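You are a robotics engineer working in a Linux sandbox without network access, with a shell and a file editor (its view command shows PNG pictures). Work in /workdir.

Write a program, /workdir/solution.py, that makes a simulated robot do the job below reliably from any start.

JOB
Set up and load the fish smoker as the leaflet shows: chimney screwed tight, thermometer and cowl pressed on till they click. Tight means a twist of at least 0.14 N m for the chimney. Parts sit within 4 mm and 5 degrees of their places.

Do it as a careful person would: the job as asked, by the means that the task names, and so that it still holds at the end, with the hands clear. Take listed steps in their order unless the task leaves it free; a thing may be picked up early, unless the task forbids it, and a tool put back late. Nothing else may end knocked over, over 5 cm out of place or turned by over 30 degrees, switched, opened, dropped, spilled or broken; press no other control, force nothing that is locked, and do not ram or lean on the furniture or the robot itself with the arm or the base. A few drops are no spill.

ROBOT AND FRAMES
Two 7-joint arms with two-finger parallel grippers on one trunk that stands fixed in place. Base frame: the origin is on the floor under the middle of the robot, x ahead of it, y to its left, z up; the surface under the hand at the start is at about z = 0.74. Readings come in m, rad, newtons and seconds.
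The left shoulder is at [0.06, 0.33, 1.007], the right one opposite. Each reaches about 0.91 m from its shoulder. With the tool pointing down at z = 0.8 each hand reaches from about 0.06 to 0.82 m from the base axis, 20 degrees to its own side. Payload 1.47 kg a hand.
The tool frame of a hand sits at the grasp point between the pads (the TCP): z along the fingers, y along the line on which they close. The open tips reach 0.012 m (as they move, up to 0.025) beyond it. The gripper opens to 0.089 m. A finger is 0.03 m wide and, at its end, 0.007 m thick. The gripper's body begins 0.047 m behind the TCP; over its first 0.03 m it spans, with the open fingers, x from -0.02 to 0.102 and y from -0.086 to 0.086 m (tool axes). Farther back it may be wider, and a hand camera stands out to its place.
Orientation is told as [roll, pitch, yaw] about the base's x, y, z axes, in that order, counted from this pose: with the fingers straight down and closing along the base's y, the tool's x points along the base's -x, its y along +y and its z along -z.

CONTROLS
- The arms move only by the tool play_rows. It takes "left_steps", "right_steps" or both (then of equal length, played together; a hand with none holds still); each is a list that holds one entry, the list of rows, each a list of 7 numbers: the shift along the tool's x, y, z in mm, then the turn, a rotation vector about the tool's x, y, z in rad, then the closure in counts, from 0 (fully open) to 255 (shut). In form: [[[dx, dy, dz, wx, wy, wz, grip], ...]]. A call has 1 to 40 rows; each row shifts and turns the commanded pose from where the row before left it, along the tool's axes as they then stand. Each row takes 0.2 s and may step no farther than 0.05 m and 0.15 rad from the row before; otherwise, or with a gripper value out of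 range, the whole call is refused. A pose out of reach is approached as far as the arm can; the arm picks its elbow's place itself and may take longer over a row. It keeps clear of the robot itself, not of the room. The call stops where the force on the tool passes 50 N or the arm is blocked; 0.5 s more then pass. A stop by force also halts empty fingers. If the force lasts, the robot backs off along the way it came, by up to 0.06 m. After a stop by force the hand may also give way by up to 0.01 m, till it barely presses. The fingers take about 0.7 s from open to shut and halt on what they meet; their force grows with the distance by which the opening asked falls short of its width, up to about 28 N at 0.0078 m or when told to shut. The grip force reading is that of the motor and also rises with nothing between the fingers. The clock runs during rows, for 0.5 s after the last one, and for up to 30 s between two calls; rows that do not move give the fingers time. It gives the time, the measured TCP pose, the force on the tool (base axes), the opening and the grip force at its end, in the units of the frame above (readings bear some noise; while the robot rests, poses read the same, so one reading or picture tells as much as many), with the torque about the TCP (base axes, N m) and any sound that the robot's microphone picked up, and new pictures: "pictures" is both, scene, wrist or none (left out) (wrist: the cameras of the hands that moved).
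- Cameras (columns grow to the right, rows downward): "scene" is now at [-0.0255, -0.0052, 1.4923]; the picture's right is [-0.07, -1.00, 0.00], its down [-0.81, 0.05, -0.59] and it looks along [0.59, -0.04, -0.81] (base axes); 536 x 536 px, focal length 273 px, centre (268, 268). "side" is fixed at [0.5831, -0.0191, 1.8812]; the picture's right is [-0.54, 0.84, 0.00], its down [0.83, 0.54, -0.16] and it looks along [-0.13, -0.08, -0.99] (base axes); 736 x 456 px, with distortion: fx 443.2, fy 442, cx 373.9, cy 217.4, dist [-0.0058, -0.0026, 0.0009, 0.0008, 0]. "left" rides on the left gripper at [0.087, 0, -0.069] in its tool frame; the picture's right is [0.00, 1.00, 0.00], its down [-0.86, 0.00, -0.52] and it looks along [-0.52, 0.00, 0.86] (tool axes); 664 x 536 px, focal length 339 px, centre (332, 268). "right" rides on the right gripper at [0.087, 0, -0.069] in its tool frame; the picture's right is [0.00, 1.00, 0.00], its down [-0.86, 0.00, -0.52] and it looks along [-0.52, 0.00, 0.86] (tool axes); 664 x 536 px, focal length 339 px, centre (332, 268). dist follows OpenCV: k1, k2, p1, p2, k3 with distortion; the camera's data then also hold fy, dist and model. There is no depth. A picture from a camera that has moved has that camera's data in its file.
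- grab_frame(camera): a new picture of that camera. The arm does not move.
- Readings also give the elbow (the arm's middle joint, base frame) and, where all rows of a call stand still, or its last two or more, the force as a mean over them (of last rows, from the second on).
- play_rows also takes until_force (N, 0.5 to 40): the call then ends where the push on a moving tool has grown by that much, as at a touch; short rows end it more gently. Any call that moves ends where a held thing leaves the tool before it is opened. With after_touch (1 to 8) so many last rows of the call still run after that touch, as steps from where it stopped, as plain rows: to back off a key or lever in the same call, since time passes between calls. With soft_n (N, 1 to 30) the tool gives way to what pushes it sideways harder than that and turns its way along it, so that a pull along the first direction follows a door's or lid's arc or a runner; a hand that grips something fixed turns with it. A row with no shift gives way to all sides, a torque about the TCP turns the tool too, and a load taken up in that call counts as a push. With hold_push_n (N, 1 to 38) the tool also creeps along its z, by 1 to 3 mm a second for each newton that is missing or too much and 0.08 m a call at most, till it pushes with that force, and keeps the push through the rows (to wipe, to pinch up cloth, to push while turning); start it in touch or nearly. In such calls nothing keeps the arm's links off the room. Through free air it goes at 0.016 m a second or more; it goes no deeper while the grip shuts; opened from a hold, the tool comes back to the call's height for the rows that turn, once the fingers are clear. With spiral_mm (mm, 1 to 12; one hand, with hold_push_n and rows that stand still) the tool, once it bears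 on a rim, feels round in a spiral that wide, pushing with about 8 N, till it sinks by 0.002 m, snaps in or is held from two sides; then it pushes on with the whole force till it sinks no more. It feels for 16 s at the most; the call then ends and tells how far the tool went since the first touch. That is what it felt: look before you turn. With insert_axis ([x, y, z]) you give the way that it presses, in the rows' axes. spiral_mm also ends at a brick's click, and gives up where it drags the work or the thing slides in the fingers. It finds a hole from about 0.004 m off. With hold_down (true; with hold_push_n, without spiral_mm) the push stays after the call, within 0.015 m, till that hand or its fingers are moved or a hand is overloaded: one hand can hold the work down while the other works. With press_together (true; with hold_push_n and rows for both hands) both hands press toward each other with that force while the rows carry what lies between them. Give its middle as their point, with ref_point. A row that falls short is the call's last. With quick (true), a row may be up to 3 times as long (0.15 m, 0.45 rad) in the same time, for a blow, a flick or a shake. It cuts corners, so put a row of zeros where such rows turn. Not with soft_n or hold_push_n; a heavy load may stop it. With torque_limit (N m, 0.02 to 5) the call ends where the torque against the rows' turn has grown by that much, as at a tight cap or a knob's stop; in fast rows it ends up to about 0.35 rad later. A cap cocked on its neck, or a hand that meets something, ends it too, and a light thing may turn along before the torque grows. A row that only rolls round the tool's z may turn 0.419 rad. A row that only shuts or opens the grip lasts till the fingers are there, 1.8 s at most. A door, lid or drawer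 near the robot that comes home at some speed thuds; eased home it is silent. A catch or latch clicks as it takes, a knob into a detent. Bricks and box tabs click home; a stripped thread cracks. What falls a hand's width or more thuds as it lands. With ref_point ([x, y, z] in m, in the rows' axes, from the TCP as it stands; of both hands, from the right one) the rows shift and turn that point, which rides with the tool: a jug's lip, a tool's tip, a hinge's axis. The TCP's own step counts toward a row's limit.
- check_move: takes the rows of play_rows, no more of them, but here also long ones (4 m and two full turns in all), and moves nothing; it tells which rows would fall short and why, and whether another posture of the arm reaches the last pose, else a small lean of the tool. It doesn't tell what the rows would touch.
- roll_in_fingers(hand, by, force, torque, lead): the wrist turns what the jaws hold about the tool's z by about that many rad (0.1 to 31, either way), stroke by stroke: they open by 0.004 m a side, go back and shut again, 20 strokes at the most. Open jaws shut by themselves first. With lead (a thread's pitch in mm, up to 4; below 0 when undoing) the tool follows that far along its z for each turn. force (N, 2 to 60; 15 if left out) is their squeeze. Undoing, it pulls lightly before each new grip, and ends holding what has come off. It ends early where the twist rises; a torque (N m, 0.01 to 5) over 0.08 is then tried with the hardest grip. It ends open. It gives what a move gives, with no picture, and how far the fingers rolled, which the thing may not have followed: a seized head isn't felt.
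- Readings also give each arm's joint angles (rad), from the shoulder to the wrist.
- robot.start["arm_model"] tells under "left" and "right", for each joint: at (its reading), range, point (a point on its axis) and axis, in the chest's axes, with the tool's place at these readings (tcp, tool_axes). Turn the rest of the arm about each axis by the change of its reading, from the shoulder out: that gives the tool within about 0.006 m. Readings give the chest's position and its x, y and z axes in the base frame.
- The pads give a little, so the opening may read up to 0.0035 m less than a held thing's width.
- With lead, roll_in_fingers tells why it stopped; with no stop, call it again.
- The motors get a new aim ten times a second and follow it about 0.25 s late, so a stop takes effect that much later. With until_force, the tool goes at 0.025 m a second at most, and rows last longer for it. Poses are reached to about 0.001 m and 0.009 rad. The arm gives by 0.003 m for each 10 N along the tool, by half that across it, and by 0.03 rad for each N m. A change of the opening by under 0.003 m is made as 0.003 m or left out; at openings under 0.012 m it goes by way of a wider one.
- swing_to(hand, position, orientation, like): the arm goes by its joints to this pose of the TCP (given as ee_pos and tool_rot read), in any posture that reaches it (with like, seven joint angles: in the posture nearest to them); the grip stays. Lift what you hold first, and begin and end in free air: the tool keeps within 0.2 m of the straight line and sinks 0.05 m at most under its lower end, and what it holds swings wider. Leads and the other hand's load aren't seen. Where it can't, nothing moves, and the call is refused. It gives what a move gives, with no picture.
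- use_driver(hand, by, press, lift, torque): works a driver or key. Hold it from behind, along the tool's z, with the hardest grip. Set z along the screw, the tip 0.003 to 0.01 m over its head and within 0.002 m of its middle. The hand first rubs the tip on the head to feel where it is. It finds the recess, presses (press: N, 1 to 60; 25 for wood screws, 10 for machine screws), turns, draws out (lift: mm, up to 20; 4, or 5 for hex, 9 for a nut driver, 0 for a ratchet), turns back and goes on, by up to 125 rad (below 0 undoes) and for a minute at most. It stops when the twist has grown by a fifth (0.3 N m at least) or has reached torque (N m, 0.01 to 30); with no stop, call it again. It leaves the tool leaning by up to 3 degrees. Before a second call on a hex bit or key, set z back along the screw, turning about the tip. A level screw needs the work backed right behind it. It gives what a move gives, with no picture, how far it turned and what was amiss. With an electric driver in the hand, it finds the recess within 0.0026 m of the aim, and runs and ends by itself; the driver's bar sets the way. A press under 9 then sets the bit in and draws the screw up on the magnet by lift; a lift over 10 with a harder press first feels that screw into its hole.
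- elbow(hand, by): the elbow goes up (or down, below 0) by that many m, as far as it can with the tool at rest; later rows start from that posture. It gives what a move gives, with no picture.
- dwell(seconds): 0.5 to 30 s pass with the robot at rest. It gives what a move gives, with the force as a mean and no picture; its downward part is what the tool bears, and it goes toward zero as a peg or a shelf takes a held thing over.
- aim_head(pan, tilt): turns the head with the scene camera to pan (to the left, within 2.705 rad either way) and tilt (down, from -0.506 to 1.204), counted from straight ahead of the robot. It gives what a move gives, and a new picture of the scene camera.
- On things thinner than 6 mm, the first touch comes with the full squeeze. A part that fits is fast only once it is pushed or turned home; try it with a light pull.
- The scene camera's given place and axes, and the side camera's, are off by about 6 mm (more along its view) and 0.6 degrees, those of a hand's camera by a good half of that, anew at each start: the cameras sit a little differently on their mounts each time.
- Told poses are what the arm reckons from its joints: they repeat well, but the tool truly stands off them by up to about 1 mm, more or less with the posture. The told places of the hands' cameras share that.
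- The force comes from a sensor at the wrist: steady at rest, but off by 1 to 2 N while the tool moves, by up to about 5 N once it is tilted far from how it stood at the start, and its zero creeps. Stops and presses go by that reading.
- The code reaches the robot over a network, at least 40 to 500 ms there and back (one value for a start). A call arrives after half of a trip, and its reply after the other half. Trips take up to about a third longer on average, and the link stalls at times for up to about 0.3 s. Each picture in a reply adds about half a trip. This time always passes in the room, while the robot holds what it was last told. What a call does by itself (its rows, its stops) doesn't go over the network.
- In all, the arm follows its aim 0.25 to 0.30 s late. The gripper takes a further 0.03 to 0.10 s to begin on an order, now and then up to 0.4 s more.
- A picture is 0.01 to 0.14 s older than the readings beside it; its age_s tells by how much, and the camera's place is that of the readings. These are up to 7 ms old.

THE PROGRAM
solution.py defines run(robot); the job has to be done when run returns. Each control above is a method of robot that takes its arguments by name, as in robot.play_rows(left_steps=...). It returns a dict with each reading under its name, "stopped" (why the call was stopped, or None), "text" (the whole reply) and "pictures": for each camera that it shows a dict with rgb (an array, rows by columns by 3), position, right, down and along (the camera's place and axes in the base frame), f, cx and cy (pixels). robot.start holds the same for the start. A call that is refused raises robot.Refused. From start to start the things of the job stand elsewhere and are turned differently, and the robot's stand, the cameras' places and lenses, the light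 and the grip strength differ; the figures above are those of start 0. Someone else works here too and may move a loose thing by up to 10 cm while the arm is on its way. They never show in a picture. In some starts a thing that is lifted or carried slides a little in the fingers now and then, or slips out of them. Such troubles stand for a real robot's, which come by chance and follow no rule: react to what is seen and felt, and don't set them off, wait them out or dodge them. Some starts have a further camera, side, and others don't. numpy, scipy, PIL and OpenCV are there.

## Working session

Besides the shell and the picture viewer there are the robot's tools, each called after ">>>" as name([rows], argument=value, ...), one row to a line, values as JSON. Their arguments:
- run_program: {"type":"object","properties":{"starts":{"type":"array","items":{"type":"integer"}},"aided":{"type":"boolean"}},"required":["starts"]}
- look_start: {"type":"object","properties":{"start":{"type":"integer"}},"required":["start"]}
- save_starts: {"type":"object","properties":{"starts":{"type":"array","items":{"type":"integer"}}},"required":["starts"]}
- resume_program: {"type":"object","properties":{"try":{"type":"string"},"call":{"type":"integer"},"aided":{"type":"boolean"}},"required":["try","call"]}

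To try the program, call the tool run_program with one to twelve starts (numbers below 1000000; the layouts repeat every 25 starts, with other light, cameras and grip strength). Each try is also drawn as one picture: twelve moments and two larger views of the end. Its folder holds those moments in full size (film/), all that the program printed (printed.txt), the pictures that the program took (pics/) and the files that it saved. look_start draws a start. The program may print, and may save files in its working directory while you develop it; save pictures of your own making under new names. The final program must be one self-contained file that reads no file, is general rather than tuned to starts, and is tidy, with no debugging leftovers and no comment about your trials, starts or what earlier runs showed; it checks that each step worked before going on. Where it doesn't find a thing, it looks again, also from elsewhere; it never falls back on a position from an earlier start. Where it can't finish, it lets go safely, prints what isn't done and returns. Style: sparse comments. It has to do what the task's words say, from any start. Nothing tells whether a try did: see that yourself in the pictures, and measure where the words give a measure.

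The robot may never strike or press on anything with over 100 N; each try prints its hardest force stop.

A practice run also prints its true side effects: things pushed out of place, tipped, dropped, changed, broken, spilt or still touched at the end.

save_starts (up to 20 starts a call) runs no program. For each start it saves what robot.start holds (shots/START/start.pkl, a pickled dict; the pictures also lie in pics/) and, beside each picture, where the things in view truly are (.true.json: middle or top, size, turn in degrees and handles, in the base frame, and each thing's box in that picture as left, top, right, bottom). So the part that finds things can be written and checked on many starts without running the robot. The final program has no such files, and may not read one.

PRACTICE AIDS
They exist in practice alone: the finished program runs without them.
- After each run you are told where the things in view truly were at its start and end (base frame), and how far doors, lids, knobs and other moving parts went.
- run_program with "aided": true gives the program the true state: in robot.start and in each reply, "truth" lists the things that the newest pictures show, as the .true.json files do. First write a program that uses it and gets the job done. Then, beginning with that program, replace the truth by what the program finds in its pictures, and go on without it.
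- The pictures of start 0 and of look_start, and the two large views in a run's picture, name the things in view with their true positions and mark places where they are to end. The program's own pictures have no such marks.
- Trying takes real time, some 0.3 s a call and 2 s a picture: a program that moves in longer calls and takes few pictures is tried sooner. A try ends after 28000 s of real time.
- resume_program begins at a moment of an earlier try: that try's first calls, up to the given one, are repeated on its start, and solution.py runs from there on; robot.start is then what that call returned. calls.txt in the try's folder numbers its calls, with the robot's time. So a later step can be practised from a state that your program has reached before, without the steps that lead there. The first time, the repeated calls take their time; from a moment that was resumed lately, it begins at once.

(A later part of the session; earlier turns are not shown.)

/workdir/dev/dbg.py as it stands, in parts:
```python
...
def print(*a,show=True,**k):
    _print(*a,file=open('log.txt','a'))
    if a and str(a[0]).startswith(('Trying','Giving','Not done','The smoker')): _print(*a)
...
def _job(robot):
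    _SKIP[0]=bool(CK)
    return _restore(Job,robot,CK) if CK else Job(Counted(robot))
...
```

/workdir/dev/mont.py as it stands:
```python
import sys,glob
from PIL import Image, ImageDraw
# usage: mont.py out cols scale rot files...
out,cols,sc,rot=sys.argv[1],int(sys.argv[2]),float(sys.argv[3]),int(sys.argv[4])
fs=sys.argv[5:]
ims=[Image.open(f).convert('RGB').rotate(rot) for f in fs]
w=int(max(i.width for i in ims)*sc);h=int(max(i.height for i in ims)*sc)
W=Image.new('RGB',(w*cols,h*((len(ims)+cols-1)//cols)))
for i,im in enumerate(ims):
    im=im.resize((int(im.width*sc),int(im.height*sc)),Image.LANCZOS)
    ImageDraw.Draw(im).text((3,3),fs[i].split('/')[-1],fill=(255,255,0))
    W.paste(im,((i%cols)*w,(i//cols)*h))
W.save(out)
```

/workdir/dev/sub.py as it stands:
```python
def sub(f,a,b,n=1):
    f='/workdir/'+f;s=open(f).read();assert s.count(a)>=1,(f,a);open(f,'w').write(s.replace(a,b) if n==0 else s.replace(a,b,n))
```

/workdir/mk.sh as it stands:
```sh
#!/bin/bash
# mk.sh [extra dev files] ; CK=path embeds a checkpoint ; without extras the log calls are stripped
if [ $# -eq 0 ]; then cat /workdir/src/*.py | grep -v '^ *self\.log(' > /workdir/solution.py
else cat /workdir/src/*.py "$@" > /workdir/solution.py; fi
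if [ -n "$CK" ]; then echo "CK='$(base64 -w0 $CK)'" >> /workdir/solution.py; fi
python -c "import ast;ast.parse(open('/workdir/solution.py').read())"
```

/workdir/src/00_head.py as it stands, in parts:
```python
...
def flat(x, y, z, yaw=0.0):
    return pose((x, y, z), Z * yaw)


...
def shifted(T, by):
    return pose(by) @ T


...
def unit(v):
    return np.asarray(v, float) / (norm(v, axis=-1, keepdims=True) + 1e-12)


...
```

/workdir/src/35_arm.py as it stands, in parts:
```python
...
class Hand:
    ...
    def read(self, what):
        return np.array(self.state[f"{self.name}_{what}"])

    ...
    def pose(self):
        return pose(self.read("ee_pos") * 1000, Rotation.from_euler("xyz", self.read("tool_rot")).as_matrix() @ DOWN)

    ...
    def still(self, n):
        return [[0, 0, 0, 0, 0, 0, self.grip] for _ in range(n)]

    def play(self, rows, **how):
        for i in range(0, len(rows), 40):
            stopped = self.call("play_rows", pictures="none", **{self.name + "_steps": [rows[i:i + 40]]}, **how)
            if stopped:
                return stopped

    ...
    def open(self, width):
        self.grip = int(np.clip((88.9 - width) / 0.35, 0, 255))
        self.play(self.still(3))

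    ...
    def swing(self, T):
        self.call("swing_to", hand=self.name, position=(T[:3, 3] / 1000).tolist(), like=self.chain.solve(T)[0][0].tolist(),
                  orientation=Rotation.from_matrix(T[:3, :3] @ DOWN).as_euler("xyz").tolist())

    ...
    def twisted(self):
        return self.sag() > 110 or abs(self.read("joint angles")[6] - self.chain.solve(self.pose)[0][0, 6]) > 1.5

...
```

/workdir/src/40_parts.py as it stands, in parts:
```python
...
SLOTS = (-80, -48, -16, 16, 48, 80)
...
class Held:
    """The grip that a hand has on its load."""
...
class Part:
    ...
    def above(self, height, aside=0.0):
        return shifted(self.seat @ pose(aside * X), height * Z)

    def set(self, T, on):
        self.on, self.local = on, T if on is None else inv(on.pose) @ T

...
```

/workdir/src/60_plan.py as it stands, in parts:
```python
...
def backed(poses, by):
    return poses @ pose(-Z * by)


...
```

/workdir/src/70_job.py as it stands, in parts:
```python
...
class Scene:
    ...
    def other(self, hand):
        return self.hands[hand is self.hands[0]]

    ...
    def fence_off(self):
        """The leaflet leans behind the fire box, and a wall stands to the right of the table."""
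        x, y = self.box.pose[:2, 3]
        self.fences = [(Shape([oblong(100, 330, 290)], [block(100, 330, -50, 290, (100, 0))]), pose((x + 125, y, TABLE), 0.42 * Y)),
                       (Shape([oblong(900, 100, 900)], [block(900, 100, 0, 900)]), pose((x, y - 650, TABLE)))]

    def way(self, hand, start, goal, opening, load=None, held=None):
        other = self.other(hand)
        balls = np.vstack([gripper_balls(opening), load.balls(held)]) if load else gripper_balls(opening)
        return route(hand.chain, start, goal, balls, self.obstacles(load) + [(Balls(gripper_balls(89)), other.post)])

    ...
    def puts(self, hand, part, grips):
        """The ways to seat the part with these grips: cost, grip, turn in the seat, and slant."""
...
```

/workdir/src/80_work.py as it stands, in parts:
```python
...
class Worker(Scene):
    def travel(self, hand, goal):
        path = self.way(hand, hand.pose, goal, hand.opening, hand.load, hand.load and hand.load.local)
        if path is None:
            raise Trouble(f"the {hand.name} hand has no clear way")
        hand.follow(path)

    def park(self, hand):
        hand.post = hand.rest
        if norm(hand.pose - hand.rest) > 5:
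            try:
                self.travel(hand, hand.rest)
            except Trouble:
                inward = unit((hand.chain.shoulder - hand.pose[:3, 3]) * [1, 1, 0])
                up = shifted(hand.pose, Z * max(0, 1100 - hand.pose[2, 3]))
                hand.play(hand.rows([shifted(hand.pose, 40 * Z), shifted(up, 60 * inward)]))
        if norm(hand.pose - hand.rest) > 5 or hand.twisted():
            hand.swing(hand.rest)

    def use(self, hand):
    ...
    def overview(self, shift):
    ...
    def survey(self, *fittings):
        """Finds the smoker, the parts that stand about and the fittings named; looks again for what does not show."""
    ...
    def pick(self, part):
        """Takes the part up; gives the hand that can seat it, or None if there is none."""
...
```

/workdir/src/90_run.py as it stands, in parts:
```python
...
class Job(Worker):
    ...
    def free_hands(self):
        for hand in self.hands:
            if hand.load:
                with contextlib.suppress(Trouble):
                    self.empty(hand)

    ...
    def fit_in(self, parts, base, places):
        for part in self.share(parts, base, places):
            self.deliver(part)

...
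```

```bash
cd /workdir; for s in 53 66; do grep "locate plate\|Trying" runs/024_start$s/log.txt | cut -c1-120; done; grep "locate lid\|Trying" runs/024_start68/log.txt | cut -c1-150; grep -A24 "^--- 148 " runs/024_start58/texts.txt | cut -c1-200 | grep -v "^right\|chest"; grep -A1 "^--- 147 " runs/024_start58/texts.txt; sed -n 148p runs/024_start58/calls.txt | cut -c1-600; ls runs/024_start58/pics | sed -n 60,80p
```

```text
36/18 locate plate (array([497.7, 234.3, 753.9]), 179) 0.62
Trying again: the right hand was held up: stopped in row 5 (right hand): the held thing left the tool; the commanded pos
183/93 locate plate (array([498.7, 231.1, 752. ]), -180) 0.67
37/19 locate plate (array([525.5, 162.5, 750.2]), 90) 0.52
Trying again: the right hand was held up: stopped in row 8 (right hand): the held thing left the tool; the commanded pos
179/93 locate plate (array([534.3, 145.4, 749.4]), 83) 0.51
44/19 locate lid (array([ 556. , -509.9,  741.6]), -91) 0.54
Trying again: the right hand was held up: stopped in row 4 (right hand): the held thing left the tool; the commanded pose is now the measured one.
544/272 locate lid (array([ 555.1, -511.1,  741.4]), -94) 0.51
635/314 locate lid (array([ 689.7, -183.8,  916.3]), -94) 0.58
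--- 148 play_rows {'pictures': 'none'}
time: 295.8
left_ee_pos: [0.7121, 0.1902, 1.0391]
left_tool_rot: [-0.016, 0.415, -3.138]
left_force: [0.4, 0.8, 0.3]
left_wrist_torque: [-0.11, 0.06, -0.06]
left_opening: 0.0
left_grasp_force: 22.6
left_joint angles: [-0.082, 0.379, 0.401, 1.511, -0.344, 0.902, 0.435]
left_elbow: [0.2141, 0.3219, 1.2611]
left joints allow a turn about the tool's z of: [3.665, -2.793]
head pan, tilt: [-0.091, 0.773]
stopped in row 6 (left hand): the held thing left the tool; the commanded pose is now the measured one
--- 149 play_rows {'pictures': 'none'}
time: 297.3
--- 147 play_rows {'pictures': 'none'}
time: 294.0
148 295.8 s play_rows
112_right.png
117_left.json
117_left.png
119_left.json
119_left.png
128_left.json
128_left.png
130_left.json
130_left.png
135_left.json
135_left.png
138_left.json
138_left.png
144_right.json
144_right.png
146_right.json
146_right.png
155_right.json
155_right.png
157_right.json
157_right.png
```

```bash
cd /workdir; sed -i 's/^Hand.log=.*/Hand.log=lambda h,*a: a[2]>60 and print("   ",*[round(x,1) if isinstance(x,float) else x for x in a],h.pose[:3,3],h.read("joint angles"),h.read("elbow")*1000)/' dev/dbg.py
python - <<'E'
exec(open('/workdir/dev/sub.py').read())
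sub('src/80_work.py','''        hand.post = hand.rest
        if norm(hand.pose - hand.rest) > 5:
            try:
                self.travel(hand, hand.rest)
            except Trouble:
                inward = unit((hand.chain.shoulder - hand.pose[:3, 3]) * [1, 1, 0])
                up = shifted(hand.pose, Z * max(0, 1100 - hand.pose[2, 3]))
                hand.play(hand.rows([shifted(hand.pose, 40 * Z), shifted(up, 60 * inward)]))
        if norm(hand.pose - hand.rest) > 5 or hand.twisted():
            hand.swing(hand.rest)
''','''        """Draws the hand up and in, and swings it to its rest from there."""
        hand.post = hand.rest
        if norm(hand.pose - hand.rest) < 5 and not hand.twisted():
            return
        wrist = (backed(hand.pose, 250)[:3, 3] - hand.chain.shoulder) * [1, 1, 0]
        inward = -unit(wrist) * max(0, norm(wrist) - 440)
        if norm((hand.pose - self.other(hand).pose)[:2, 3]) < 200:
            inward = inward + 130 * hand.side * Y
        high = shifted(hand.pose, inward + Z * max(0, 1070 - hand.pose[2, 3]))
        try:
            self.travel(hand, high)
        except Trouble:
            hand.play(hand.rows([shifted(backed(hand.pose, 20), 30 * Z), high], 20), until_force=10)
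        hand.swing(hand.rest)
''')
E
cat > dev/e2.py <<'E'
def _pack(views): return [(cv2.imencode('.png',v.rgb)[1],v.T,v.f,v.centre,np.packbits(v.free)) for v in views]
def run(robot):
    J=_job(robot);J.survey();J.fence_off()
    for p,z in ((J.plate,38),(J.chamber,45)): J.fit_in([p],J.box,[flat(0,0,z)])
    rng=np.random.default_rng(int(J.box.pose[0,3]*1000));out=[]
    rods=J.sprats+J.salmon
    for p,i in zip(rods,(0,2,3,5,1,4)): p.base,p.place=J.chamber,flat(SLOTS[i],0,103)
    rods.sort(key=lambda p:p.pose[1,3]);rods=rods[::2]+rods[1::2]
    for k,p in enumerate(rods):
        try:
            h=J.pick(p)
            if h is None: print('no hand');continue
            _,_,turn,slant=J.puts(h,p,[Held(h)])[0]
            path=J.way(h,h.pose,p.above(p.rise,slant)@turn@inv(p.local),h.opening,p,p.local)
            rows=h.rows(path);at=int([rng.integers(2,4),rng.integers(3,6),rng.integers(4,7),rng.integers(6,9),len(rows)-3,len(rows)][k]);at=min(at,len(rows))
            rows=rows+h.still(3)
            for r in rows[at:]: r[6]=180
            h.grip=180;h.play(rows[:at+3]);h.play(h.still(3))
            slip=h.pose;p.set(*h.origin);h.load=None;h.open(89)
            print('dropped',p.name,at,len(rows),slip[:3,3],p.pose[:3,3])
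            rec=dict(name=p.name,origin=p.pose,slip=slip,at=at,parts=[(q.name,q.pose) for q in J.parts if q.local is not None and q is not p]);p.local=None
            rec['over']=_pack(J.overview((0,0,0)))
            tr={}
            for c in ('left','right'):
                for t in robot.grab_frame(camera=c).get('truth',[]) if c=='right' else []: tr[(t['name'],tuple(t['centre']))]=t
            rec['truth']=list(tr.values());print([(t['name'][:5],t['centre'],t.get('yaw'),t.get('tilt')) for t in rec['truth'] if 'rod' in t['name']])
            out.append(rec);pickle.dump(out,open('drops.pkl','wb'))
        except Trouble as t:
            print('Trying',t);J.free_hands()
    for h in J.hands: J.park(h)
E
./mk.sh dev/dbg.py dev/e2.py
```

```text
(no output)
```

>>> run_program(starts=[0,3,9,14], aided=true)

```text
start 0: the program ran to its end; ended at 587 s after 340 calls; force stops 0; side effects: fs rod3 was dropped, not set down; fs rod2 was dropped, not set down; fs rod1 was dropped, not set down; fs rod0 was dropped, not set down; picture: runs/026_start0/film.png
truly, at the start (base frame, m): fire box middle [0.561, -0.093, 0.767], turned -97.0 degrees; drip plate middle [0.417, 0.32, 0.766], turned 142.0 degrees; smoke chamber middle [0.598, -0.393, 0.811], turned -90.0 degrees; wood chip pan middle [0.407, 0.116, 0.755], turned -89.0 degrees; wood chip pan middle [0.489, 0.118, 0.755], turned -89.0 degrees; sprat rod middle [0.612, 0.302, 0.81], turned -89.0 degrees; salmon rod middle [0.614, 0.138, 0.814], turned -89.0 degrees; sprat rod middle [0.612, 0.261, 0.81], turned -89.0 degrees; sprat rod middle [0.613, 0.22, 0.81], turned -89.0 degrees; salmon rod middle [0.615, 0.097, 0.814], turned -89.0 degrees; sprat rod middle [0.614, 0.179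, 0.81], turned -89.0 degrees; smoker lid middle [0.426, -0.394, 0.764], turned -90.0 degrees; thermometer middle [0.46, 0.034, 0.767], turned 42.0 degrees; chimney middle [0.324, -0.076, 0.757], turned -18.0 degrees; chimney cowl middle [0.338, -0.155, 0.762], turned -176.0 degrees; rod stand middle [0.528, 0.198, 0.792], turned -89.0 degrees
truly, at the end (base frame, m): fire box middle [0.561, -0.093, 0.767], turned -97.0 degrees; drip plate middle [0.562, -0.093, 0.791], turned -97.0 degrees; smoke chamber middle [0.561, -0.093, 0.852], turned 82.0 degrees; wood chip pan middle [0.407, 0.116, 0.755], turned -89.0 degrees; wood chip pan middle [0.489, 0.117, 0.755], turned -89.0 degrees; sprat rod middle [0.55, -0.172, 0.86], turned -97.0 degrees; salmon rod middle [0.553, -0.133, 0.795], turned 38.0 degrees; sprat rod middle [0.612, 0.261, 0.81], turned -89.0 degrees; sprat rod middle [0.569, -0.031, 0.871], turned -97.0 degrees; salmon rod middle [0.614, 0.097, 0.814], turned -89.0 degrees; sprat rod middle [0.613, 0.179, 0.81], turned -89.0 degrees; smoker lid middle [0.426, -0.394, 0.764], turned -90.0 degrees; thermometer middle [0.46, 0.034, 0.767], turned 42.0 degrees; chimney middle [0.324, -0.076, 0.757], turned -18.0 degrees; chimney cowl middle [0.338, -0.155, 0.762], turned -176.0 degrees; smoker tray middle [0.511, -0.394, 0.746], turned -90.0 degrees

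start 3: the program ran to its end; ended at 578 s after 327 calls; force stops 0; side effects: fs rod0 was dropped, not set down; fs rod2 was dropped, not set down; fs rod1 was dropped, not set down; fs rod5 was dropped, not set down; fs rod3 was dropped, not set down; picture: runs/026_start3/film.png
truly, at the start (base frame, m): fire box middle [0.639, -0.196, 0.767], turned -92.0 degrees; drip plate middle [0.496, 0.237, 0.766], turned 180.0 degrees; smoke chamber middle [0.683, -0.496, 0.811], turned -86.0 degrees; wood chip pan middle [0.485, 0.017, 0.755], turned -89.0 degrees; wood chip pan middle [0.567, 0.018, 0.755], turned -89.0 degrees; sprat rod middle [0.69, 0.202, 0.81], turned -89.0 degrees; salmon rod middle [0.692, 0.038, 0.814], turned -89.0 degrees; sprat rod middle [0.69, 0.161, 0.81], turned -89.0 degrees; sprat rod middle [0.691, 0.12, 0.81], turned -89.0 degrees; salmon rod middle [0.692, -0.003, 0.814], turned -89.0 degrees; sprat rod middle [0.691, 0.079, 0.81], turned -89.0 degrees; smoker lid middle [0.511, -0.507, 0.764], turned -86.0 degrees; thermometer middle [0.476, -0.122, 0.778], turned -90.0 degrees; chimney middle [0.494, -0.197, 0.769], turned 115.0 degrees; chimney cowl middle [0.485, -0.305, 0.761], turned 82.0 degrees; fittings holder middle [0.476, -0.19, 0.763], turned -90.0 degrees
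truly, at the end (base frame, m): fire box middle [0.639, -0.196, 0.767], turned -92.0 degrees; drip plate middle [0.64, -0.195, 0.791], turned -92.0 degrees; smoke chamber middle [0.639, -0.196, 0.852], turned -92.0 degrees; wood chip pan middle [0.484, 0.018, 0.755], turned -89.0 degrees; wood chip pan middle [0.566, 0.018, 0.755], turned -90.0 degrees; sprat rod middle [0.643, -0.116, 0.86], turned -92.0 degrees; salmon rod middle [0.831, 0.048, 0.753], turned -18.0 degrees; sprat rod middle [0.684, 0.15, 0.82], turned -89.0 degrees; sprat rod middle [0.642, -0.167, 0.871], turned -92.0 degrees; salmon rod middle [0.69, -0.003, 0.814], turned -90.0 degrees; sprat rod middle [0.69, 0.079, 0.81], turned -90.0 degrees; smoker lid middle [0.511, -0.507, 0.764], turned -86.0 degrees; thermometer middle [0.476, -0.122, 0.778], turned -90.0 degrees; chimney middle [0.494, -0.197, 0.769], turned 115.0 degrees; chimney cowl middle [0.485, -0.305, 0.761], turned 82.0 degrees

start 9: the program crashed; ended at 610 s after 314 calls; force stops 0; side effects: none; picture: runs/026_start9/film.png
truly, at the start (base frame, m): fire box middle [0.596, -0.083, 0.767], turned -85.0 degrees; drip plate middle [0.484, 0.273, 0.764], turned -94.0 degrees; smoke chamber middle [0.67, -0.396, 0.811], turned -89.0 degrees; wood chip pan middle [0.433, 0.141, 0.755], turned -94.0 degrees; wood chip pan middle [0.515, 0.113, 0.755], turned 62.0 degrees; sprat rod middle [0.652, 0.308, 0.81], turned -94.0 degrees; salmon rod middle [0.64, 0.144, 0.814], turned -94.0 degrees; sprat rod middle [0.649, 0.267, 0.81], turned -94.0 degrees; sprat rod middle [0.646, 0.226, 0.81], turned -94.0 degrees; salmon rod middle [0.638, 0.104, 0.814], turned -94.0 degrees; sprat rod middle [0.643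, 0.185, 0.81], turned -94.0 degrees; smoker lid middle [0.499, -0.399, 0.764], turned -89.0 degrees; thermometer middle [0.432, 0.047, 0.762], turned -30.0 degrees; chimney middle [0.444, -0.11, 0.769], turned -10.0 degrees; chimney cowl middle [0.429, -0.199, 0.766], turned 5.0 degrees; fittings holder middle [0.42, -0.102, 0.763], turned -84.0 degrees
truly, at the end (base frame, m): fire box middle [0.596, -0.083, 0.767], turned -85.0 degrees; drip plate middle [0.484, 0.273, 0.764], turned -94.0 degrees; smoke chamber middle [0.67, -0.396, 0.811], turned -89.0 degrees; wood chip pan middle [0.433, 0.141, 0.755], turned -94.0 degrees; wood chip pan middle [0.515, 0.113, 0.755], turned 62.0 degrees; sprat rod middle [0.652, 0.308, 0.81], turned -94.0 degrees; salmon rod middle [0.64, 0.144, 0.814], turned -94.0 degrees; sprat rod middle [0.649, 0.267, 0.81], turned -94.0 degrees; sprat rod middle [0.646, 0.226, 0.81], turned -94.0 degrees; salmon rod middle [0.638, 0.104, 0.814], turned -94.0 degrees; sprat rod middle [0.643, 0.185, 0.81], turned -94.0 degrees; smoker lid middle [0.499, -0.399, 0.764], turned -89.0 degrees; thermometer middle [0.432, 0.047, 0.762], turned -30.0 degrees; chimney middle [0.444, -0.11, 0.769], turned -10.0 degrees; chimney cowl middle [0.429, -0.199, 0.766], turned 5.0 degrees; rod stand middle [0.56, 0.212, 0.792], turned -94.0 degrees
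Trying again: no hand suits the drip plate.
Trying again: no hand suits the drip plate.
Trying again: no hand suits the drip plate.
Trying again: no hand suits the drip plate.
Trying again: no hand suits the drip plate.
Traceback (most recent call last):
  File "solution.py", line 1612, in run
    for p,z in ((J.plate,38),(J.chamber,45)): J.fit_in([p],J.box,[flat(0,0,z)])
                                              ~~~~~~~~^^^^^^^^^^^^^^^^^^^^^^^^^
  File "solution.py", line 1501, in fit_in
    self.deliver(part)
    ~~~~~~~~~~~~^^^^^^
  File "solution.py", line 1591, in _d
    _SKIP[0]=False;_deliver(J,p,*a);_ckpt(J,p.name.replace(' ','_'))
                   ~~~~~~~~^^^^^^^^
  File "solution.py", line 1497, in deliver
    raise Trouble(f"the {part.name} does not get into its place")
<run_path>.Trouble: the drip plate does not get into its place

start 14: the program ran to its end; ended at 454 s after 293 calls; force stops 0; side effects: none; picture: runs/026_start14/film.png
truly, at the start (base frame, m): fire box middle [0.647, -0.143, 0.767], turned -91.0 degrees; drip plate middle [0.496, 0.199, 0.766], turned 104.0 degrees; smoke chamber middle [0.692, -0.461, 0.811], turned -97.0 degrees; wood chip pan middle [0.488, 0.06, 0.755], turned -91.0 degrees; wood chip pan middle [0.569, 0.059, 0.755], turned -91.0 degrees; sprat rod middle [0.696, 0.24, 0.81], turned -91.0 degrees; salmon rod middle [0.695, 0.076, 0.814], turned -91.0 degrees; sprat rod middle [0.696, 0.199, 0.81], turned -91.0 degrees; sprat rod middle [0.695, 0.158, 0.81], turned -91.0 degrees; salmon rod middle [0.694, 0.036, 0.814], turned -91.0 degrees; sprat rod middle [0.695, 0.117, 0.81], turned -91.0 degrees; smoker lid middle [0.522, -0.439, 0.764], turned -97.0 degrees; thermometer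 middle [0.544, -0.105, 0.762], turned 40.0 degrees; chimney middle [0.442, -0.139, 0.769], turned 122.0 degrees; chimney cowl middle [0.475, -0.254, 0.761], turned 91.0 degrees; fittings holder middle [0.46, -0.14, 0.763], turned -93.0 degrees
truly, at the end (base frame, m): fire box middle [0.647, -0.143, 0.767], turned -91.0 degrees; drip plate middle [0.647, -0.142, 0.791], turned 89.0 degrees; smoke chamber middle [0.647, -0.143, 0.852], turned -91.0 degrees; wood chip pan middle [0.486, 0.065, 0.755], turned -89.0 degrees; wood chip pan middle [0.568, 0.065, 0.755], turned -89.0 degrees; sprat rod middle [0.641, -0.056, 0.909], turned -90.0 degrees; salmon rod middle [0.684, -0.117, 0.84], turned -2.0 degrees; sprat rod middle [0.693, 0.208, 0.81], turned -90.0 degrees; sprat rod middle [0.692, 0.167, 0.81], turned -89.0 degrees; salmon rod middle [0.692, 0.045, 0.814], turned -89.0 degrees; sprat rod middle [0.692, 0.026, 0.884], turned -169.0 degrees; smoker lid middle [0.522, -0.439, 0.764], turned -97.0 degrees; thermometer middle [0.544, -0.105, 0.762], turned 40.0 degrees; chimney middle [0.442, -0.139, 0.769], turned 122.0 degrees; chimney cowl middle [0.475, -0.254, 0.761], turned 91.0 degrees
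Trying the sprat rod is not where it was
```

```bash
cd /workdir; for s in 0 3 14; do grep -A1 "dropped" runs/026_start$s/log.txt | cut -c1-700 | grep -v "^--"; echo; done; sed -n 9,22p runs/026_start9/log.txt | cut -c1-150; python dev/tx.py 26 | grep -v "approached as far as the arm can: row 1$"
```

```text
dropped salmon rod 2 17 [ 609.5   97.5 1039.3] [614.6  97.7 836.3]
    sag left 62.1 [ 499.6  280.4 1150.9] [-0.3 -0.5  0.3  2.2  0.2  0.9 -0. ] [ -39.   281.9 1284.1]
dropped sprat rod 3 15 [ 606.9  146.6 1041.5] [613.8 179.1 836.7]
    sag left 67.3 [ 500.5  280.2 1150.5] [-0.3 -0.5  0.4  2.2  0.2  1.  -0.1] [ -37.   275.9 1283. ]
dropped sprat rod 5 20 [ 594.5  159.9 1055.2] [612.8 260.5 835.9]
    sag left 62.0 [ 499.6  279.4 1149.4] [-0.3 -0.5  0.3  2.2  0.2  0.9 -0. ] [ -37.8  281.9 1284.1]
dropped salmon rod 8 14 [ 563.3  -44.9 1047.5] [614.  138.2 835.4]
    sag left 63.1 [ 499.9  279.6 1149.1] [-0.3 -0.5  0.3  2.2  0.2  0.9 -0. ] [ -38.   280.9 1284. ]
dropped sprat rod 12 18 [ 557.2  -77.1 1046.7] [613.  219.8 835.7]
    sag left 62.0 [ 499.8  280.1 1149.8] [-0.3 -0.5  0.3  2.2  0.2  0.9 -0. ] [ -38.2  281.9 1284.2]
dropped sprat rod 20 23 [ 544.4 -171.3 1047.1] [611.7 301.8 835.6]
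    sag left 61.7 [ 499.9  280.3 1150.1] [-0.3 -0.5  0.3  2.2  0.2  0.9 -0. ] [ -37.9  282.2 1283.9]

dropped salmon rod 2 13 [ 676.8  -31.8 1029.1] [691.9  -2.2 835.5]
    sag left 62.9 [ 499.5  279.2 1149.5] [-0.3 -0.5  0.3  2.2  0.2  0.9 -0. ] [ -39.   281.3 1284.1]
dropped sprat rod 4 20 [ 674.2   14.7 1040.5] [691.4  79.6 836.2]
    sag left 65.8 [ 499.7  279.3 1149.9] [-0.3 -0.5  0.4  2.2  0.2  0.9 -0. ] [ -37.8  277.9 1283.1]
dropped sprat rod 4 18 [ 665.1   58.8 1040.7] [690.8 161.3 836.3]
    sag left 61.8 [ 500.5  280.3 1149.6] [-0.3 -0.5  0.3  2.2  0.2  0.9 -0. ] [ -37.   282.  1283.8]
dropped salmon rod 7 17 [ 650.9 -150.1 1043.1] [691.3  38.6 835.4]
    sag left 61.1 [ 500.1  280.  1149.6] [-0.3 -0.5  0.3  2.2  0.2  0.9 -0. ] [ -37.1  283.1 1284. ]
dropped sprat rod 12 18 [ 629.4 -211.1 1044.9] [690.4 120.  835.7]
    sag left 66.2 [ 499.5  280.3 1149.4] [-0.3 -0.5  0.4  2.2  0.2  0.9 -0. ] [ -38.9  278.1 1282.9]
dropped sprat rod 15 18 [ 633.8 -115.3 1043.7] [688.  202.5 835.4]
    sag left 65.9 [ 499.4  279.4 1150.5] [-0.3 -0.5  0.4  2.2  0.2  1.  -0. ] [ -38.   278.  1283.1]

dropped salmon rod 2 15 [ 681.3    3.  1030.7] [693.3  35.  836.1]
    sag left 61.1 [ 500.3  280.  1150. ] [-0.3 -0.5  0.3  2.2  0.2  0.9 -0. ] [ -36.9  283.1 1283.8]
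dropped sprat rod 5 18 [ 667.2  -19.4 1041.8] [694.7 117.  834.9]
    sag left 61.8 [ 499.9  279.5 1149.2] [-0.3 -0.5  0.3  2.2  0.2  0.9 -0. ] [ -36.9  282.1 1284. ]
dropped sprat rod 5 19 [ 674.4  101.4 1040.6] [696.5 200.4 836.3]
    sag left 61.8 [ 500.4  280.4 1149.4] [-0.3 -0.5  0.3  2.2  0.2  1.  -0. ] [ -36.   281.9 1283.9]
dropped salmon rod 8 14 [ 638.1  -95.  1044.2] [694.3  76.6 835.6]
    sag left 65.7 [ 500.5  280.4 1150.5] [-0.3 -0.5  0.4  2.2  0.2  1.  -0. ] [ -37.  278. 1284.]
dropped sprat rod 15 18 [ 635.   -62.3 1044.1] [701.6 249.5 836.9]
    sag left 61.7 [ 500.   280.4 1149.9] [-0.3 -0.5  0.3  2.2  0.2  0.9 -0. ] [ -36.9  282.  1284.1]

49/28 locate rod (array([646.7, 206.9, 738.2]), -94) 0.75
49/28 locate board (array([ 422. , -102.2,  736.7]), -84) 0.72
49/28 locate pan (array([516.9, 113.6, 742.6]), -118) 0.79
49/28 locate pan (array([431.9, 141.2, 742.9]), 86) 0.76
49/28 locate plate (array([486.2, 272.1, 749.7]), -94) 0.7
49/28 locate chamber (array([ 673.1, -396. ,  743.7]), -89) 0.54
49/28 locate lid (array([ 500.9, -399.4,  743.1]), -89) 0.66
72/36 1 fit plate [-1.4 -1.5 -0.3  1.2  0.6 -0.1] 0.7
    sag right 87.6 [ 344.4 -218.4 1009.5] [-0.1 -0.7  0.4  2.5  0.3  1.2 -0.4] [ -96.1 -298.  1259. ]
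    sag right 66.8 [441.9 255.2 859.2] [ 0.6  0.8  0.5  1.4 -0.4  0.8 -0.3] [ 247.  -174.2 1178. ]
    sag right 62.0 [479.3 253.  847.1] [ 0.6  0.9  0.5  1.3 -0.4  0.9 -0.4] [ 259.9 -167.  1156. ]
92/46 2 fit plate [ 0.6 -0.4 -0.7 -1.  -1.1  0. ] 0.63
108/55 3 fit plate [-1.   0.1  0.3  0.9  1.   0.1] 0.74
    sag right 85.1 [ 345.  -218.4 1009.8] [-0.1 -0.7  0.4  2.5  0.3  1.2 -0.4] [ -94.9 -300.  1260.1]
6_start0 178 heard: thud
6_start0 262 heard: thud
_start14 171 heard: thud
6_start3 129 heard: thud
6_start3 169 heard: thud
6_start3 209 heard: thud
6_start3 291 heard: thud
```

View /workdir/runs/026_start14/film.png

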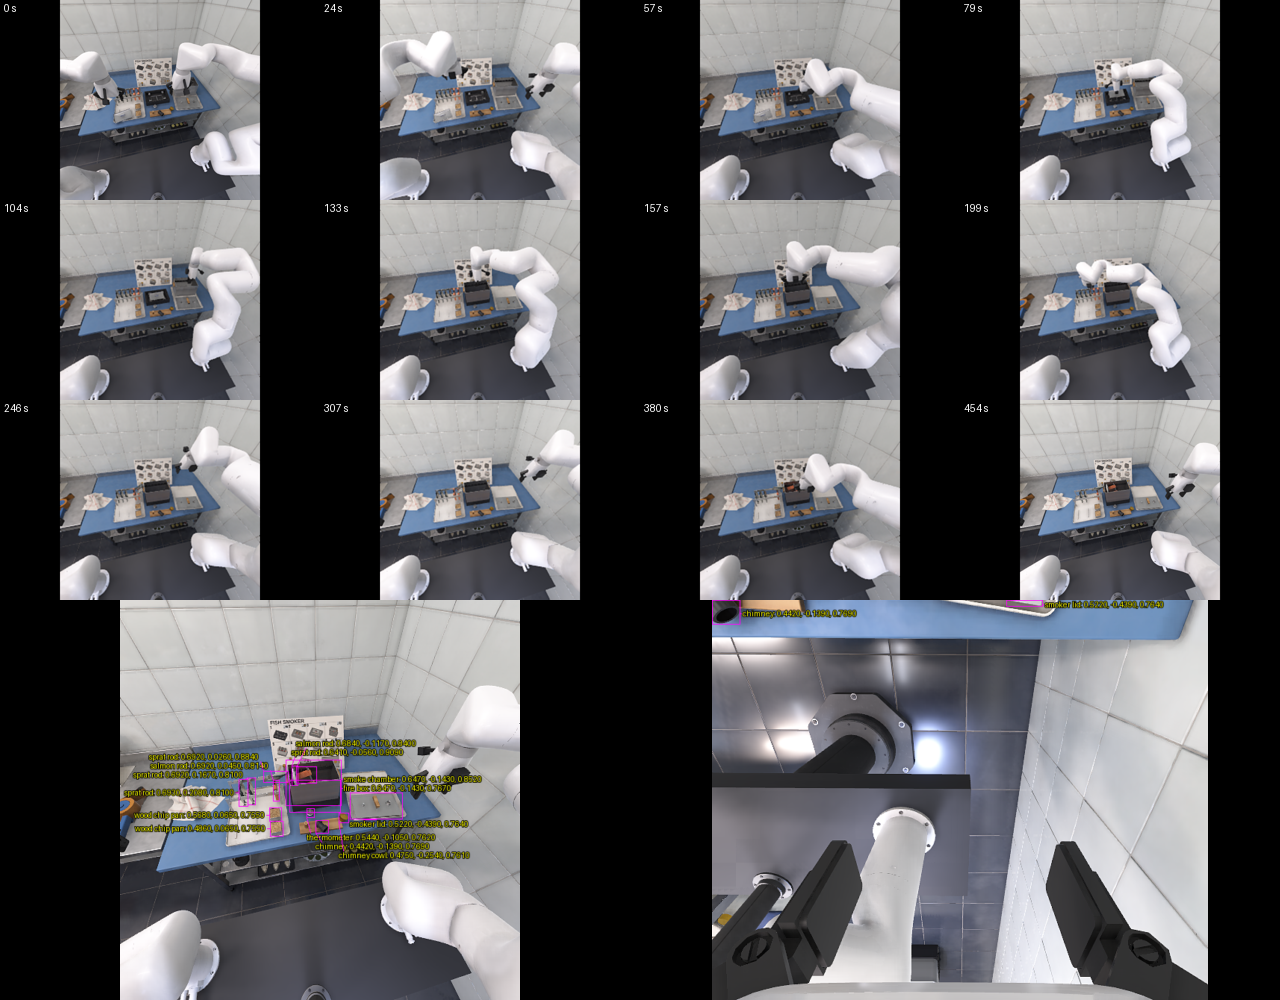

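```bash
cd /workdir; python dev/tx.py 26 9 28 66 | cut -c1-110; ls runs/026_start9/*.pkl
```

```text
29 play_ r [0.4297,-0.1696,1.0698] [0.0,0.437,3.142] [-0.5,0.4,-0.4] 0.0889 
30 swing r [0.2998,-0.4403,1.0801] [-0.002,0.004,-3.14] [-0.1,0.2,0.1] 0.0889 
31 play_ l [0.3001,0.4399,1.0801] [0.002,0.002,3.138] [-0.2,0.1,0.2] 0.0186 
32 play_ l [0.3986,0.3288,0.9629] [-0.005,0.009,2.259] [-0.2,0.2,0.0] 0.0186 
33 play_ l [0.4814,0.2339,0.8621] [-0.007,0.011,1.499] [-0.2,-0.1,0.0] 0.0186 
35 play_ l [0.4865,0.2739,0.848] [-0.007,0.011,1.499] [0.0,0.1,0.0] 0.0186 
37 play_ l [0.4847,0.2743,1.0698] [-0.007,0.013,1.499] [-0.3,0.1,-0.1] 0.0186 
38 swing l [0.2996,0.4398,1.0803] [-0.002,0.002,-3.14] [-0.4,0.1,0.1] 0.0186 
39 play_ r [0.3002,-0.44,1.0799] [0.0,0.0,-3.142] [0.2,0.0,0.1] 0.0182 
40 play_ r [0.3444,-0.2184,1.0095] [0.01,0.084,-2.662] [-0.1,0.1,0.0] 0.0182 
42 play_ r [0.3959,0.0343,0.9297] [0.019,0.178,-2.112] [-0.2,-0.3,0.3] 0.0182 
43 play_ r [0.4419,0.2552,0.8592] [0.03,0.258,-1.637] [-0.3,-0.5,0.4] 0.0182 
45 play_ r [0.4793,0.253,0.8471] [0.038,0.257,-1.635] [-0.1,-0.2,0.2] 0.0182 
47 play_ r [0.413,0.1661,1.0099] [0.039,0.258,-1.634] [0.1,-0.3,0.4] 0.0182 
48 play_ r [0.3448,0.0801,1.0707] [0.038,0.258,-1.635] [0.1,-0.3,0.4] 0.0182 
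49 swing r [0.2997,-0.4405,1.0796] [-0.004,-0.002,3.14] [0.1,0.2,0.3] 0.0182 
51 play_ l [0.3972,0.3289,0.963] [-0.009,0.016,2.257] [-0.4,0.1,0.1] 0.0186 
52 play_ l [0.4801,0.2356,0.8614] [-0.005,0.017,1.499] [-0.3,-0.1,0.2] 0.0186 
54 play_ l [0.4827,0.2753,0.8467] [-0.014,0.017,1.499] [-0.3,-0.1,-0.1] 0.0186 
56 play_ l [0.4825,0.2759,1.0701] [-0.014,0.019,1.499] [-0.3,0.1,-0.2] 0.0186 
57 swing l [0.2995,0.4403,1.0803] [0.0,0.002,3.14] [-0.6,0.2,0.1] 0.0186 
59 play_ r [0.345,-0.2184,1.0098] [0.01,0.084,-2.662] [0.1,0.0,0.0] 0.0182 
61 play_ r [0.3954,0.0344,0.9295] [0.019,0.173,-2.112] [-0.1,-0.6,0.0] 0.0182 
62 play_ r [0.4417,0.2564,0.8605] [0.035,0.263,-1.633] [-0.2,-0.6,0.2] 0.0182 
64 play_ r [0.4807,0.2537,0.8465] [0.023,0.259,-1.635] [0.4,-0.6,0.3] 0.0182 
66 play_ r [0.4113,0.1666,1.0089] [0.023,0.259,-1.635] [0.0,-0.1,0.1] 0.0182 
runs/026_start9/ck_028_survey.pkl
runs/026_start9/ck_092_survey.pkl
runs/026_start9/ck_156_survey.pkl
runs/026_start9/ck_220_survey.pkl
runs/026_start9/ck_280_survey.pkl
runs/026_start9/fits.pkl
```

```bash
cd /workdir; cat runs/024_start52/log.txt | grep -n "lid" | cut -c1-170; echo; cat runs/024_start68/log.txt | grep -n "lid" | cut -c1-170; echo; for s in 50 29 37; do grep "lid" runs/023_start$s/log.txt | grep -v locate | head -7| cut -c1-170; echo; done
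```

```text
8:37/18 locate lid (array([ 475.6, -477. ,  742.1]), -89) 0.61
18:100/46 locate lid (array([ 475.6, -477. ,  740.9]), -89) 0.59
60:280/149 locate lid (array([ 475.6, -476.9,  741.7]), -89) 0.55
125:549/311 69 fit lid [ 3.   1.7  0.8  0.6 -0.1  0. ] 0.62
126:558/316 grip lid right 18.1 27.8 short -0.1 lean 0 [-2.4 -0.1  4.8] [-0.4  0.2  0.   2.3 -0.   0.6 -0.3]
127:562/318 70 held lid [ 0.1  0.1  0.1 -0.2  0.2 -0.5] 0.46
128:564/320 71 held lid [ 0.1  0.  -0.  -0.   0.   0. ] 0.45
129:569/322 down lid [0.4 0.2 3. ] [ 0.6 -0.8 -1.2] stopped in row 13 (right hand): the forc
130:570/324 72 held lid [-0.2  0.   0.  -0.1  0.5 -0. ] 0.44
131:574/326 down lid [0.5 0.6 3.5] [ 0.1 -0.4 -1.4] stopped in row 14 (right hand): the forc
132:576/328 73 held lid [ 0.  -0.1 -0.1 -0.1  0.  -0. ] 0.44
133:580/330 down lid [0.2 0.7 5.3] [-0.8 -0.6  0.5] stopped in row 11 (right hand): the forc
134:581/332 74 held lid [ 0.1 -0.  -0.   0.  -0.2  0. ] 0.45
135:585/334 down lid [-0.1 -0.8  4. ] [-0.2 -0.3 -3. ] stopped in row 12 (right hand): the forc
136:586/336 75 held lid [ 0.1 -0.2  0.1 -0.8 -0.1  0.1] 0.46
137:591/338 down lid [ 0.2 -0.5  3.1] [ 0.7  0.2 -1. ] stopped in row 13 (right hand): the forc
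138:592/340 76 held lid [ 0.3 -0.2 -0.1 -0.2 -0.5 -0.1] 0.44
139:597/342 down lid [ 0.4 -0.3  3. ] [ 0.5 -0.7 -1.7] stopped in row 14 (right hand): the forc
140:602/347 77 fit lid [-1.5 -0.8 -0.3 -0.4  0.6  0.6] 0.59
141:602/347 misfit lid [4.5 1.3] set()
142:Trying again: the smoker lid sits 4.5 mm and 1.3 degrees off.
146:630/363 locate lid (array([ 605.5, -190. ,  916.6]), -96) 0.54
153:758/411 locate lid (array([ 605.6, -190. ,  916. ]), -96) 0.52

8:44/19 locate lid (array([ 556. , -509.9,  741.6]), -91) 0.54
100:494/247 62 fit lid [ 2.   1.6  0.7  0.1 -0.   0.1] 0.62
101:505/252 grip lid right 18.0 28.1 short 0.3 lean 1 [-0.5  0.  -0.2] [-0.5  0.5  0.2  2.  -0.1  0.7 -0.2]
106:544/272 locate lid (array([ 555.1, -511.1,  741.4]), -94) 0.51
108:573/282 64 fit lid [ 2.   1.5  0.8 -0.2 -0.1  0.1] 0.6
109:584/287 grip lid right 18.0 28.0 short 0.1 lean 1 [-0.3  1.1 -0.3] [-0.6  0.5  0.3  2.  -0.2  0.7 -0.1]
110:588/289 65 held lid [-0.   0.4 -0.1  0.2  0.1 -0.1] 0.44
111:591/291 66 held lid [ 0.   0.  -0.1 -0.1 -0.   0. ] 0.44
112:596/293 down lid [ 0.1 -0.1  2.9] [-0.2  0.4 -1.6] stopped in row 13 (right hand): the forc
113:602/298 67 fit lid [-0.3  0.4 -0.4  1.2 -0.1  0. ] 0.58
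114:602/298 misfit lid [2.7 1.7] set()
115:635/314 locate lid (array([ 689.7, -183.8,  916.3]), -94) 0.58



grep: runs/023_start50/log.txt: No such file or directory
grep: runs/023_start29/log.txt: No such file or directory
grep: runs/023_start37/log.txt: No such file or directory
```

```bash
cd /workdir; for s in 50 29 37; do grep "lid" runs/023_start$s/printed.txt | grep -v locate | head -7| cut -c1-170; echo; done;  for s in 63 74; do grep "lid" runs/024_start$s/log.txt | grep -v locate | head -7| cut -c1-170; echo; done; grep -n "chamber" runs/024_start52/log.txt | cut -c1-150;  grep -n "misfit s" runs/024_start{52,68,63,74}/log.txt | cut -c1-150
```

```text
457/250 63 fit lid [ 0.6  0.6  0.3  0.2 -0.1 -0. ] 0.69
467/255 grip lid right 18.1 27.7 lean 0 [-0.1  0.2 -0.1] [-0.3  0.   0.1  2.6 -0.   0.5 -0.2]
471/257 64 held lid [ 0.   0.1  0.6  0.   0.  -0. ] 0.57
473/259 65 held lid [-0.  0.  0. -0.  0.  0.] 0.55
478/261 down lid [ 0.5 -0.1  0. ] [ 0.   0.4 -3.4] stopped in row 15 (right hand): the forc
483/266 66 fit lid [-0.1  0.1 -0.2 -0.1 -0.  -0.2] 0.62
483/266 misfit lid [0.6 0.2] set()

438/245 62 fit lid [ 2.2 -1.4 -0.1  0.1 -0.6 -0.1] 0.66
448/250 grip lid right 18.0 28.2 lean 0 [-0.6  0.4  0.4] [-0.2  0.2  0.1  2.5 -0.   0.5  0. ]
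452/252 63 held lid [ 0.1 -0.1  1.  -0.1  0.1 -0.4] 0.53
454/254 64 held lid [ 0.1 -0.  -0.   0.1  0.1 -0. ] 0.52
459/256 down lid [ 0.   0.  -0.1] [ 0.   0.  -3.2] stopped in row 16 (right hand): the forc
464/261 65 fit lid [-0.   0.1  0.4 -0.  -0.1  0.1] 0.56
464/261 misfit lid [0.3 0.2] set()

437/246 62 fit lid [ 2.9  0.   1.2  0.1 -0.2 -0.3] 0.56
446/251 grip lid right 18.1 27.0 lean 15 [0.  0.2 0.5] [-0.7  0.2  0.4  2.4 -0.2  0.8 -0.1]
450/253 63 held lid [ 0.  -0.1  0.2 -0.1 -0.  -0.3] 0.53
452/255 64 held lid [ 0.  0.  0.  0.  0. -0.] 0.52
457/257 down lid [ 0.6 -0.5  0.6] [-0.3  0.1 -2.7] stopped in row 14 (right hand): the forc
462/262 65 fit lid [-0.1 -0.2 -0.1  0.1  0.  -0.2] 0.61
462/262 misfit lid [0.8 0.4] set()

485/255 64 fit lid [-1.  -2.4 -0.3  0.2  0.1  0. ] 0.72
495/260 grip lid right 18.0 28.2 short 0.4 lean 0 [0.9 0.4 0. ] [-0.4  0.3  0.3  2.2 -0.1  0.6 -0.2]
499/262 65 held lid [ 0.3  0.6  0.3 -0.1  0.  -0.3] 0.66
501/264 66 held lid [ 0.  -0.1 -0.  -0.  -0.   0. ] 0.64
507/266 down lid [0.6 0.8 3.9] [-0.3 -0.4 -1. ] stopped in row 14 (right hand): the forc
508/268 67 held lid [-0.   0.1  0.   0.1  0.1 -0. ] 0.65
513/270 down lid [-0.5  0.8 -0.2] [ 0.5  0.  -1.7] stopped in row 15 (right hand): the forc

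561/299 64 fit lid [-0.9 -0.8  0.1  0.7  0.1  0.2] 0.7
571/304 grip lid right 18.1 25.4 short 0.5 lean 0 [-1.3  0.3  0.4] [-0.3  0.1  0.3  2.5 -0.1  0.5  0. ]
576/307 65 held lid [ 0.3  0.3 -0.3 -0.3 -0.  -0.1] 0.61
578/309 66 held lid [ 0. -0. -0. -0.  0.  0.] 0.54
584/311 down lid [0.3 0.4 0.5] [-0.4  0.3 -1.3] stopped in row 16 (right hand): the forc
589/316 67 fit lid [-0.3 -0.1 -0.4  0.1 -0.   0.4] 0.59
589/316 misfit lid [0.7 0.3] set()

7:37/18 locate chamber (array([ 648.2, -476.4,  742.1]), -89) 0.49
17:100/46 locate chamber (array([ 648.6, -476.3,  741.3]), -89) 0.47
46:227/116 20 fit chamber [ 0.3  3.5  1.4  0.4  0.5 -0.2] 0.52
47:236/121 grip chamber right 2.9 25.2 short 1.0 lean 1 [-0.3 -0.1  0.6] [-0.1  0.3 -0.1  1.9  0.1  0.9  1.2]
48:239/123 21 held chamber [-0.2  1.2 -7.8  0.5  0.  -0. ] 0.37
50:241/125 23 held chamber [-1.4  0.1 -0.6 -0.   0.5  0. ] 0.34
52:246/127 down chamber [ 1.   1.4 -5.9] [ 2.9 -0.6 -4.9] 
53:251/132 25 fit chamber [-0.9  2.7 -1.1  0.7  0.8 -0.4] 0.42
54:251/132 misfit chamber [8.6 1.5] set()
55:Trying again: the smoke chamber sits 8.6 mm and 1.5 degrees off.
59:280/149 locate chamber (array([ 603.4, -194.3,  783.2]), -97) 0.43
61:302/155 26 fit chamber [-0.4  3.1  1.   0.8  0.3 -0.4] 0.49
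62:311/160 grip chamber right 2.9 25.4 short -0.6 lean 1 [-0.5  0.2  0.2] [-0.3  0.7  0.7  1.4 -0.4  1.2  2.1]
63:313/162 27 held chamber [-1.2  2.6 -3.3  1.3  0.2 -0.4] 0.53
65:315/164 29 held chamber [ 0.6  0.5  0.5  0.2 -0.3  0.1] 0.44
67:320/166 down chamber [ 0.2  0.4 -0. ] [ 0.  -0.5 -4.7] stopped in row 15 (right hand): the forc
68:324/171 31 fit chamber [-0.7  0.4  0.1 -0.   0.1  0.1] 0.46
69:324/171 misfit chamber [1.2 0.2] set()
73:354/184 34 fit chamber [ 1.3 -3.  -0.9 -0.6 -0.   0.7] 0.5
75:357/186 36 fit chamber [-1.1  0.6 -0.2 -0.3  0.7 -0.1] 0.37
82:397/209 40 fit chamber [ 0.4  0.2 -1.  -0.3  0.5 -0.5] 0.5
84:400/211 42 fit chamber [ 1.   0.2 -1.2 -0.3 -0.1  0. ] 0.41
91:429/230 46 fit chamber [-0.7 -0.2 -0.7 -0.1  0.4  0. ] 0.51
93:432/232 48 fit chamber [ 0.2 -0.1 -0.3 -0.4  0.3  0.1] 0.41
100:462/251 52 fit chamber [ 0.4 -0.2 -0.6 -0.3  0.2 -0.1] 0.6
102:464/253 54 fit chamber [ 0.8  0.6  0.  -0.2 -0.   0.1] 0.44
109:494/272 58 fit chamber [-1.5 -1.4 -1.5 -0.5  0.4 -0.2] 0.54
111:497/274 60 fit chamber [ 0.5  0.4 -1.9 -0.4  0.2 -0.1] 0.41
118:526/293 64 fit chamber [-0.2  0.4 -0.6 -0.4  0.3  0.2] 0.58
120:528/295 66 fit chamber [ 0.5  0.6 -0.1 -0.2  0.   0. ] 0.46
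124:544/307 68 fit chamber [-0.3 -1.  -1.3 -0.4  0.3 -0.2] 0.56
143:630/363 locate chamber (array([ 573.6, -630.3,  791.4]), -179) 0.19
147:698/379 locate chamber (array([ 467.4, -431.1,  784.5]), 91) 0.19
148:728/395 locate chamber (array([509.2, 105.9, 787.5]), 94) 0.17
149:Trying again: the smoke chamber is nowhere to be seen.
150:758/411 locate chamber (array([ 533.2, -629.7,  792.5]), 1) 0.19
154:799/429 locate chamber (array([ 602.1, -192.4,  784.6]), -96) 0.18
155:828/445 locate chamber (array([508.9, 106.1, 787.4]), 93) 0.17
156:Trying again: the smoke chamber is nowhere to be seen.
157:858/461 locate chamber (array([ 570.2, -630.2,  791.5]), -179) 0.2
runs/024_start52/log.txt:78:368/194 misfit sprat [2.2 1.1] set()
runs/024_start52/log.txt:87:410/218 misfit sprat [0.8 1.1] set()
runs/024_start52/log.txt:96:442/239 misfit sprat [1.  0.7] set()
runs/024_start52/log.txt:105:474/260 misfit sprat [1.3 1.8] set()
runs/024_start52/log.txt:114:507/281 misfit salmon [0.9 0.6] set()
runs/024_start52/log.txt:123:538/302 misfit salmon [1.1 0.8] set()
runs/024_start68/log.txt:53:274/128 misfit sprat [0.9 0.6] set()
runs/024_start68/log.txt:62:315/150 misfit sprat [1.7 0.6] set()
runs/024_start68/log.txt:71:363/173 misfit sprat [1.2 0.4] set()
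runs/024_start68/log.txt:80:402/195 misfit sprat [1.6 3. ] set()
runs/024_start68/log.txt:89:442/217 misfit salmon [0.6 1.1] set()
runs/024_start68/log.txt:98:480/238 misfit salmon [1.1 0.5] set()
runs/024_start63/log.txt:53:280/136 misfit sprat [1.3 1.7] set()
runs/024_start63/log.txt:62:316/157 misfit sprat [1.3 1. ] set()
runs/024_start63/log.txt:74:359/182 misfit sprat [1.  0.9] set()
runs/024_start63/log.txt:83:394/203 misfit sprat [1.3 0.5] set()
runs/024_start63/log.txt:92:430/224 misfit salmon [1.5 1.1] set()
runs/024_start63/log.txt:101:464/245 misfit salmon [1.  0.5] set()
runs/024_start74/log.txt:71:374/184 misfit sprat [0.8 0.8] set()
runs/024_start74/log.txt:80:409/205 misfit sprat [1.2 0.5] set()
runs/024_start74/log.txt:89:443/226 misfit sprat [1.  1.3] set()
runs/024_start74/log.txt:98:474/247 misfit sprat [1.1 0.4] set()
runs/024_start74/log.txt:107:508/268 misfit salmon [1.2 1.4] set()
runs/024_start74/log.txt:116:541/289 misfit salmon [1.1 0.3] set()
```

```bash
cd /workdir; python dev/mont.py /tmp/m.png 2 0.9 0 runs/024_start52/f021*.jpg runs/024_start52/f027*.jpg runs/024_start52/f068*.jpg runs/024_start52/f077*.jpg
```

```text
(no output)
```

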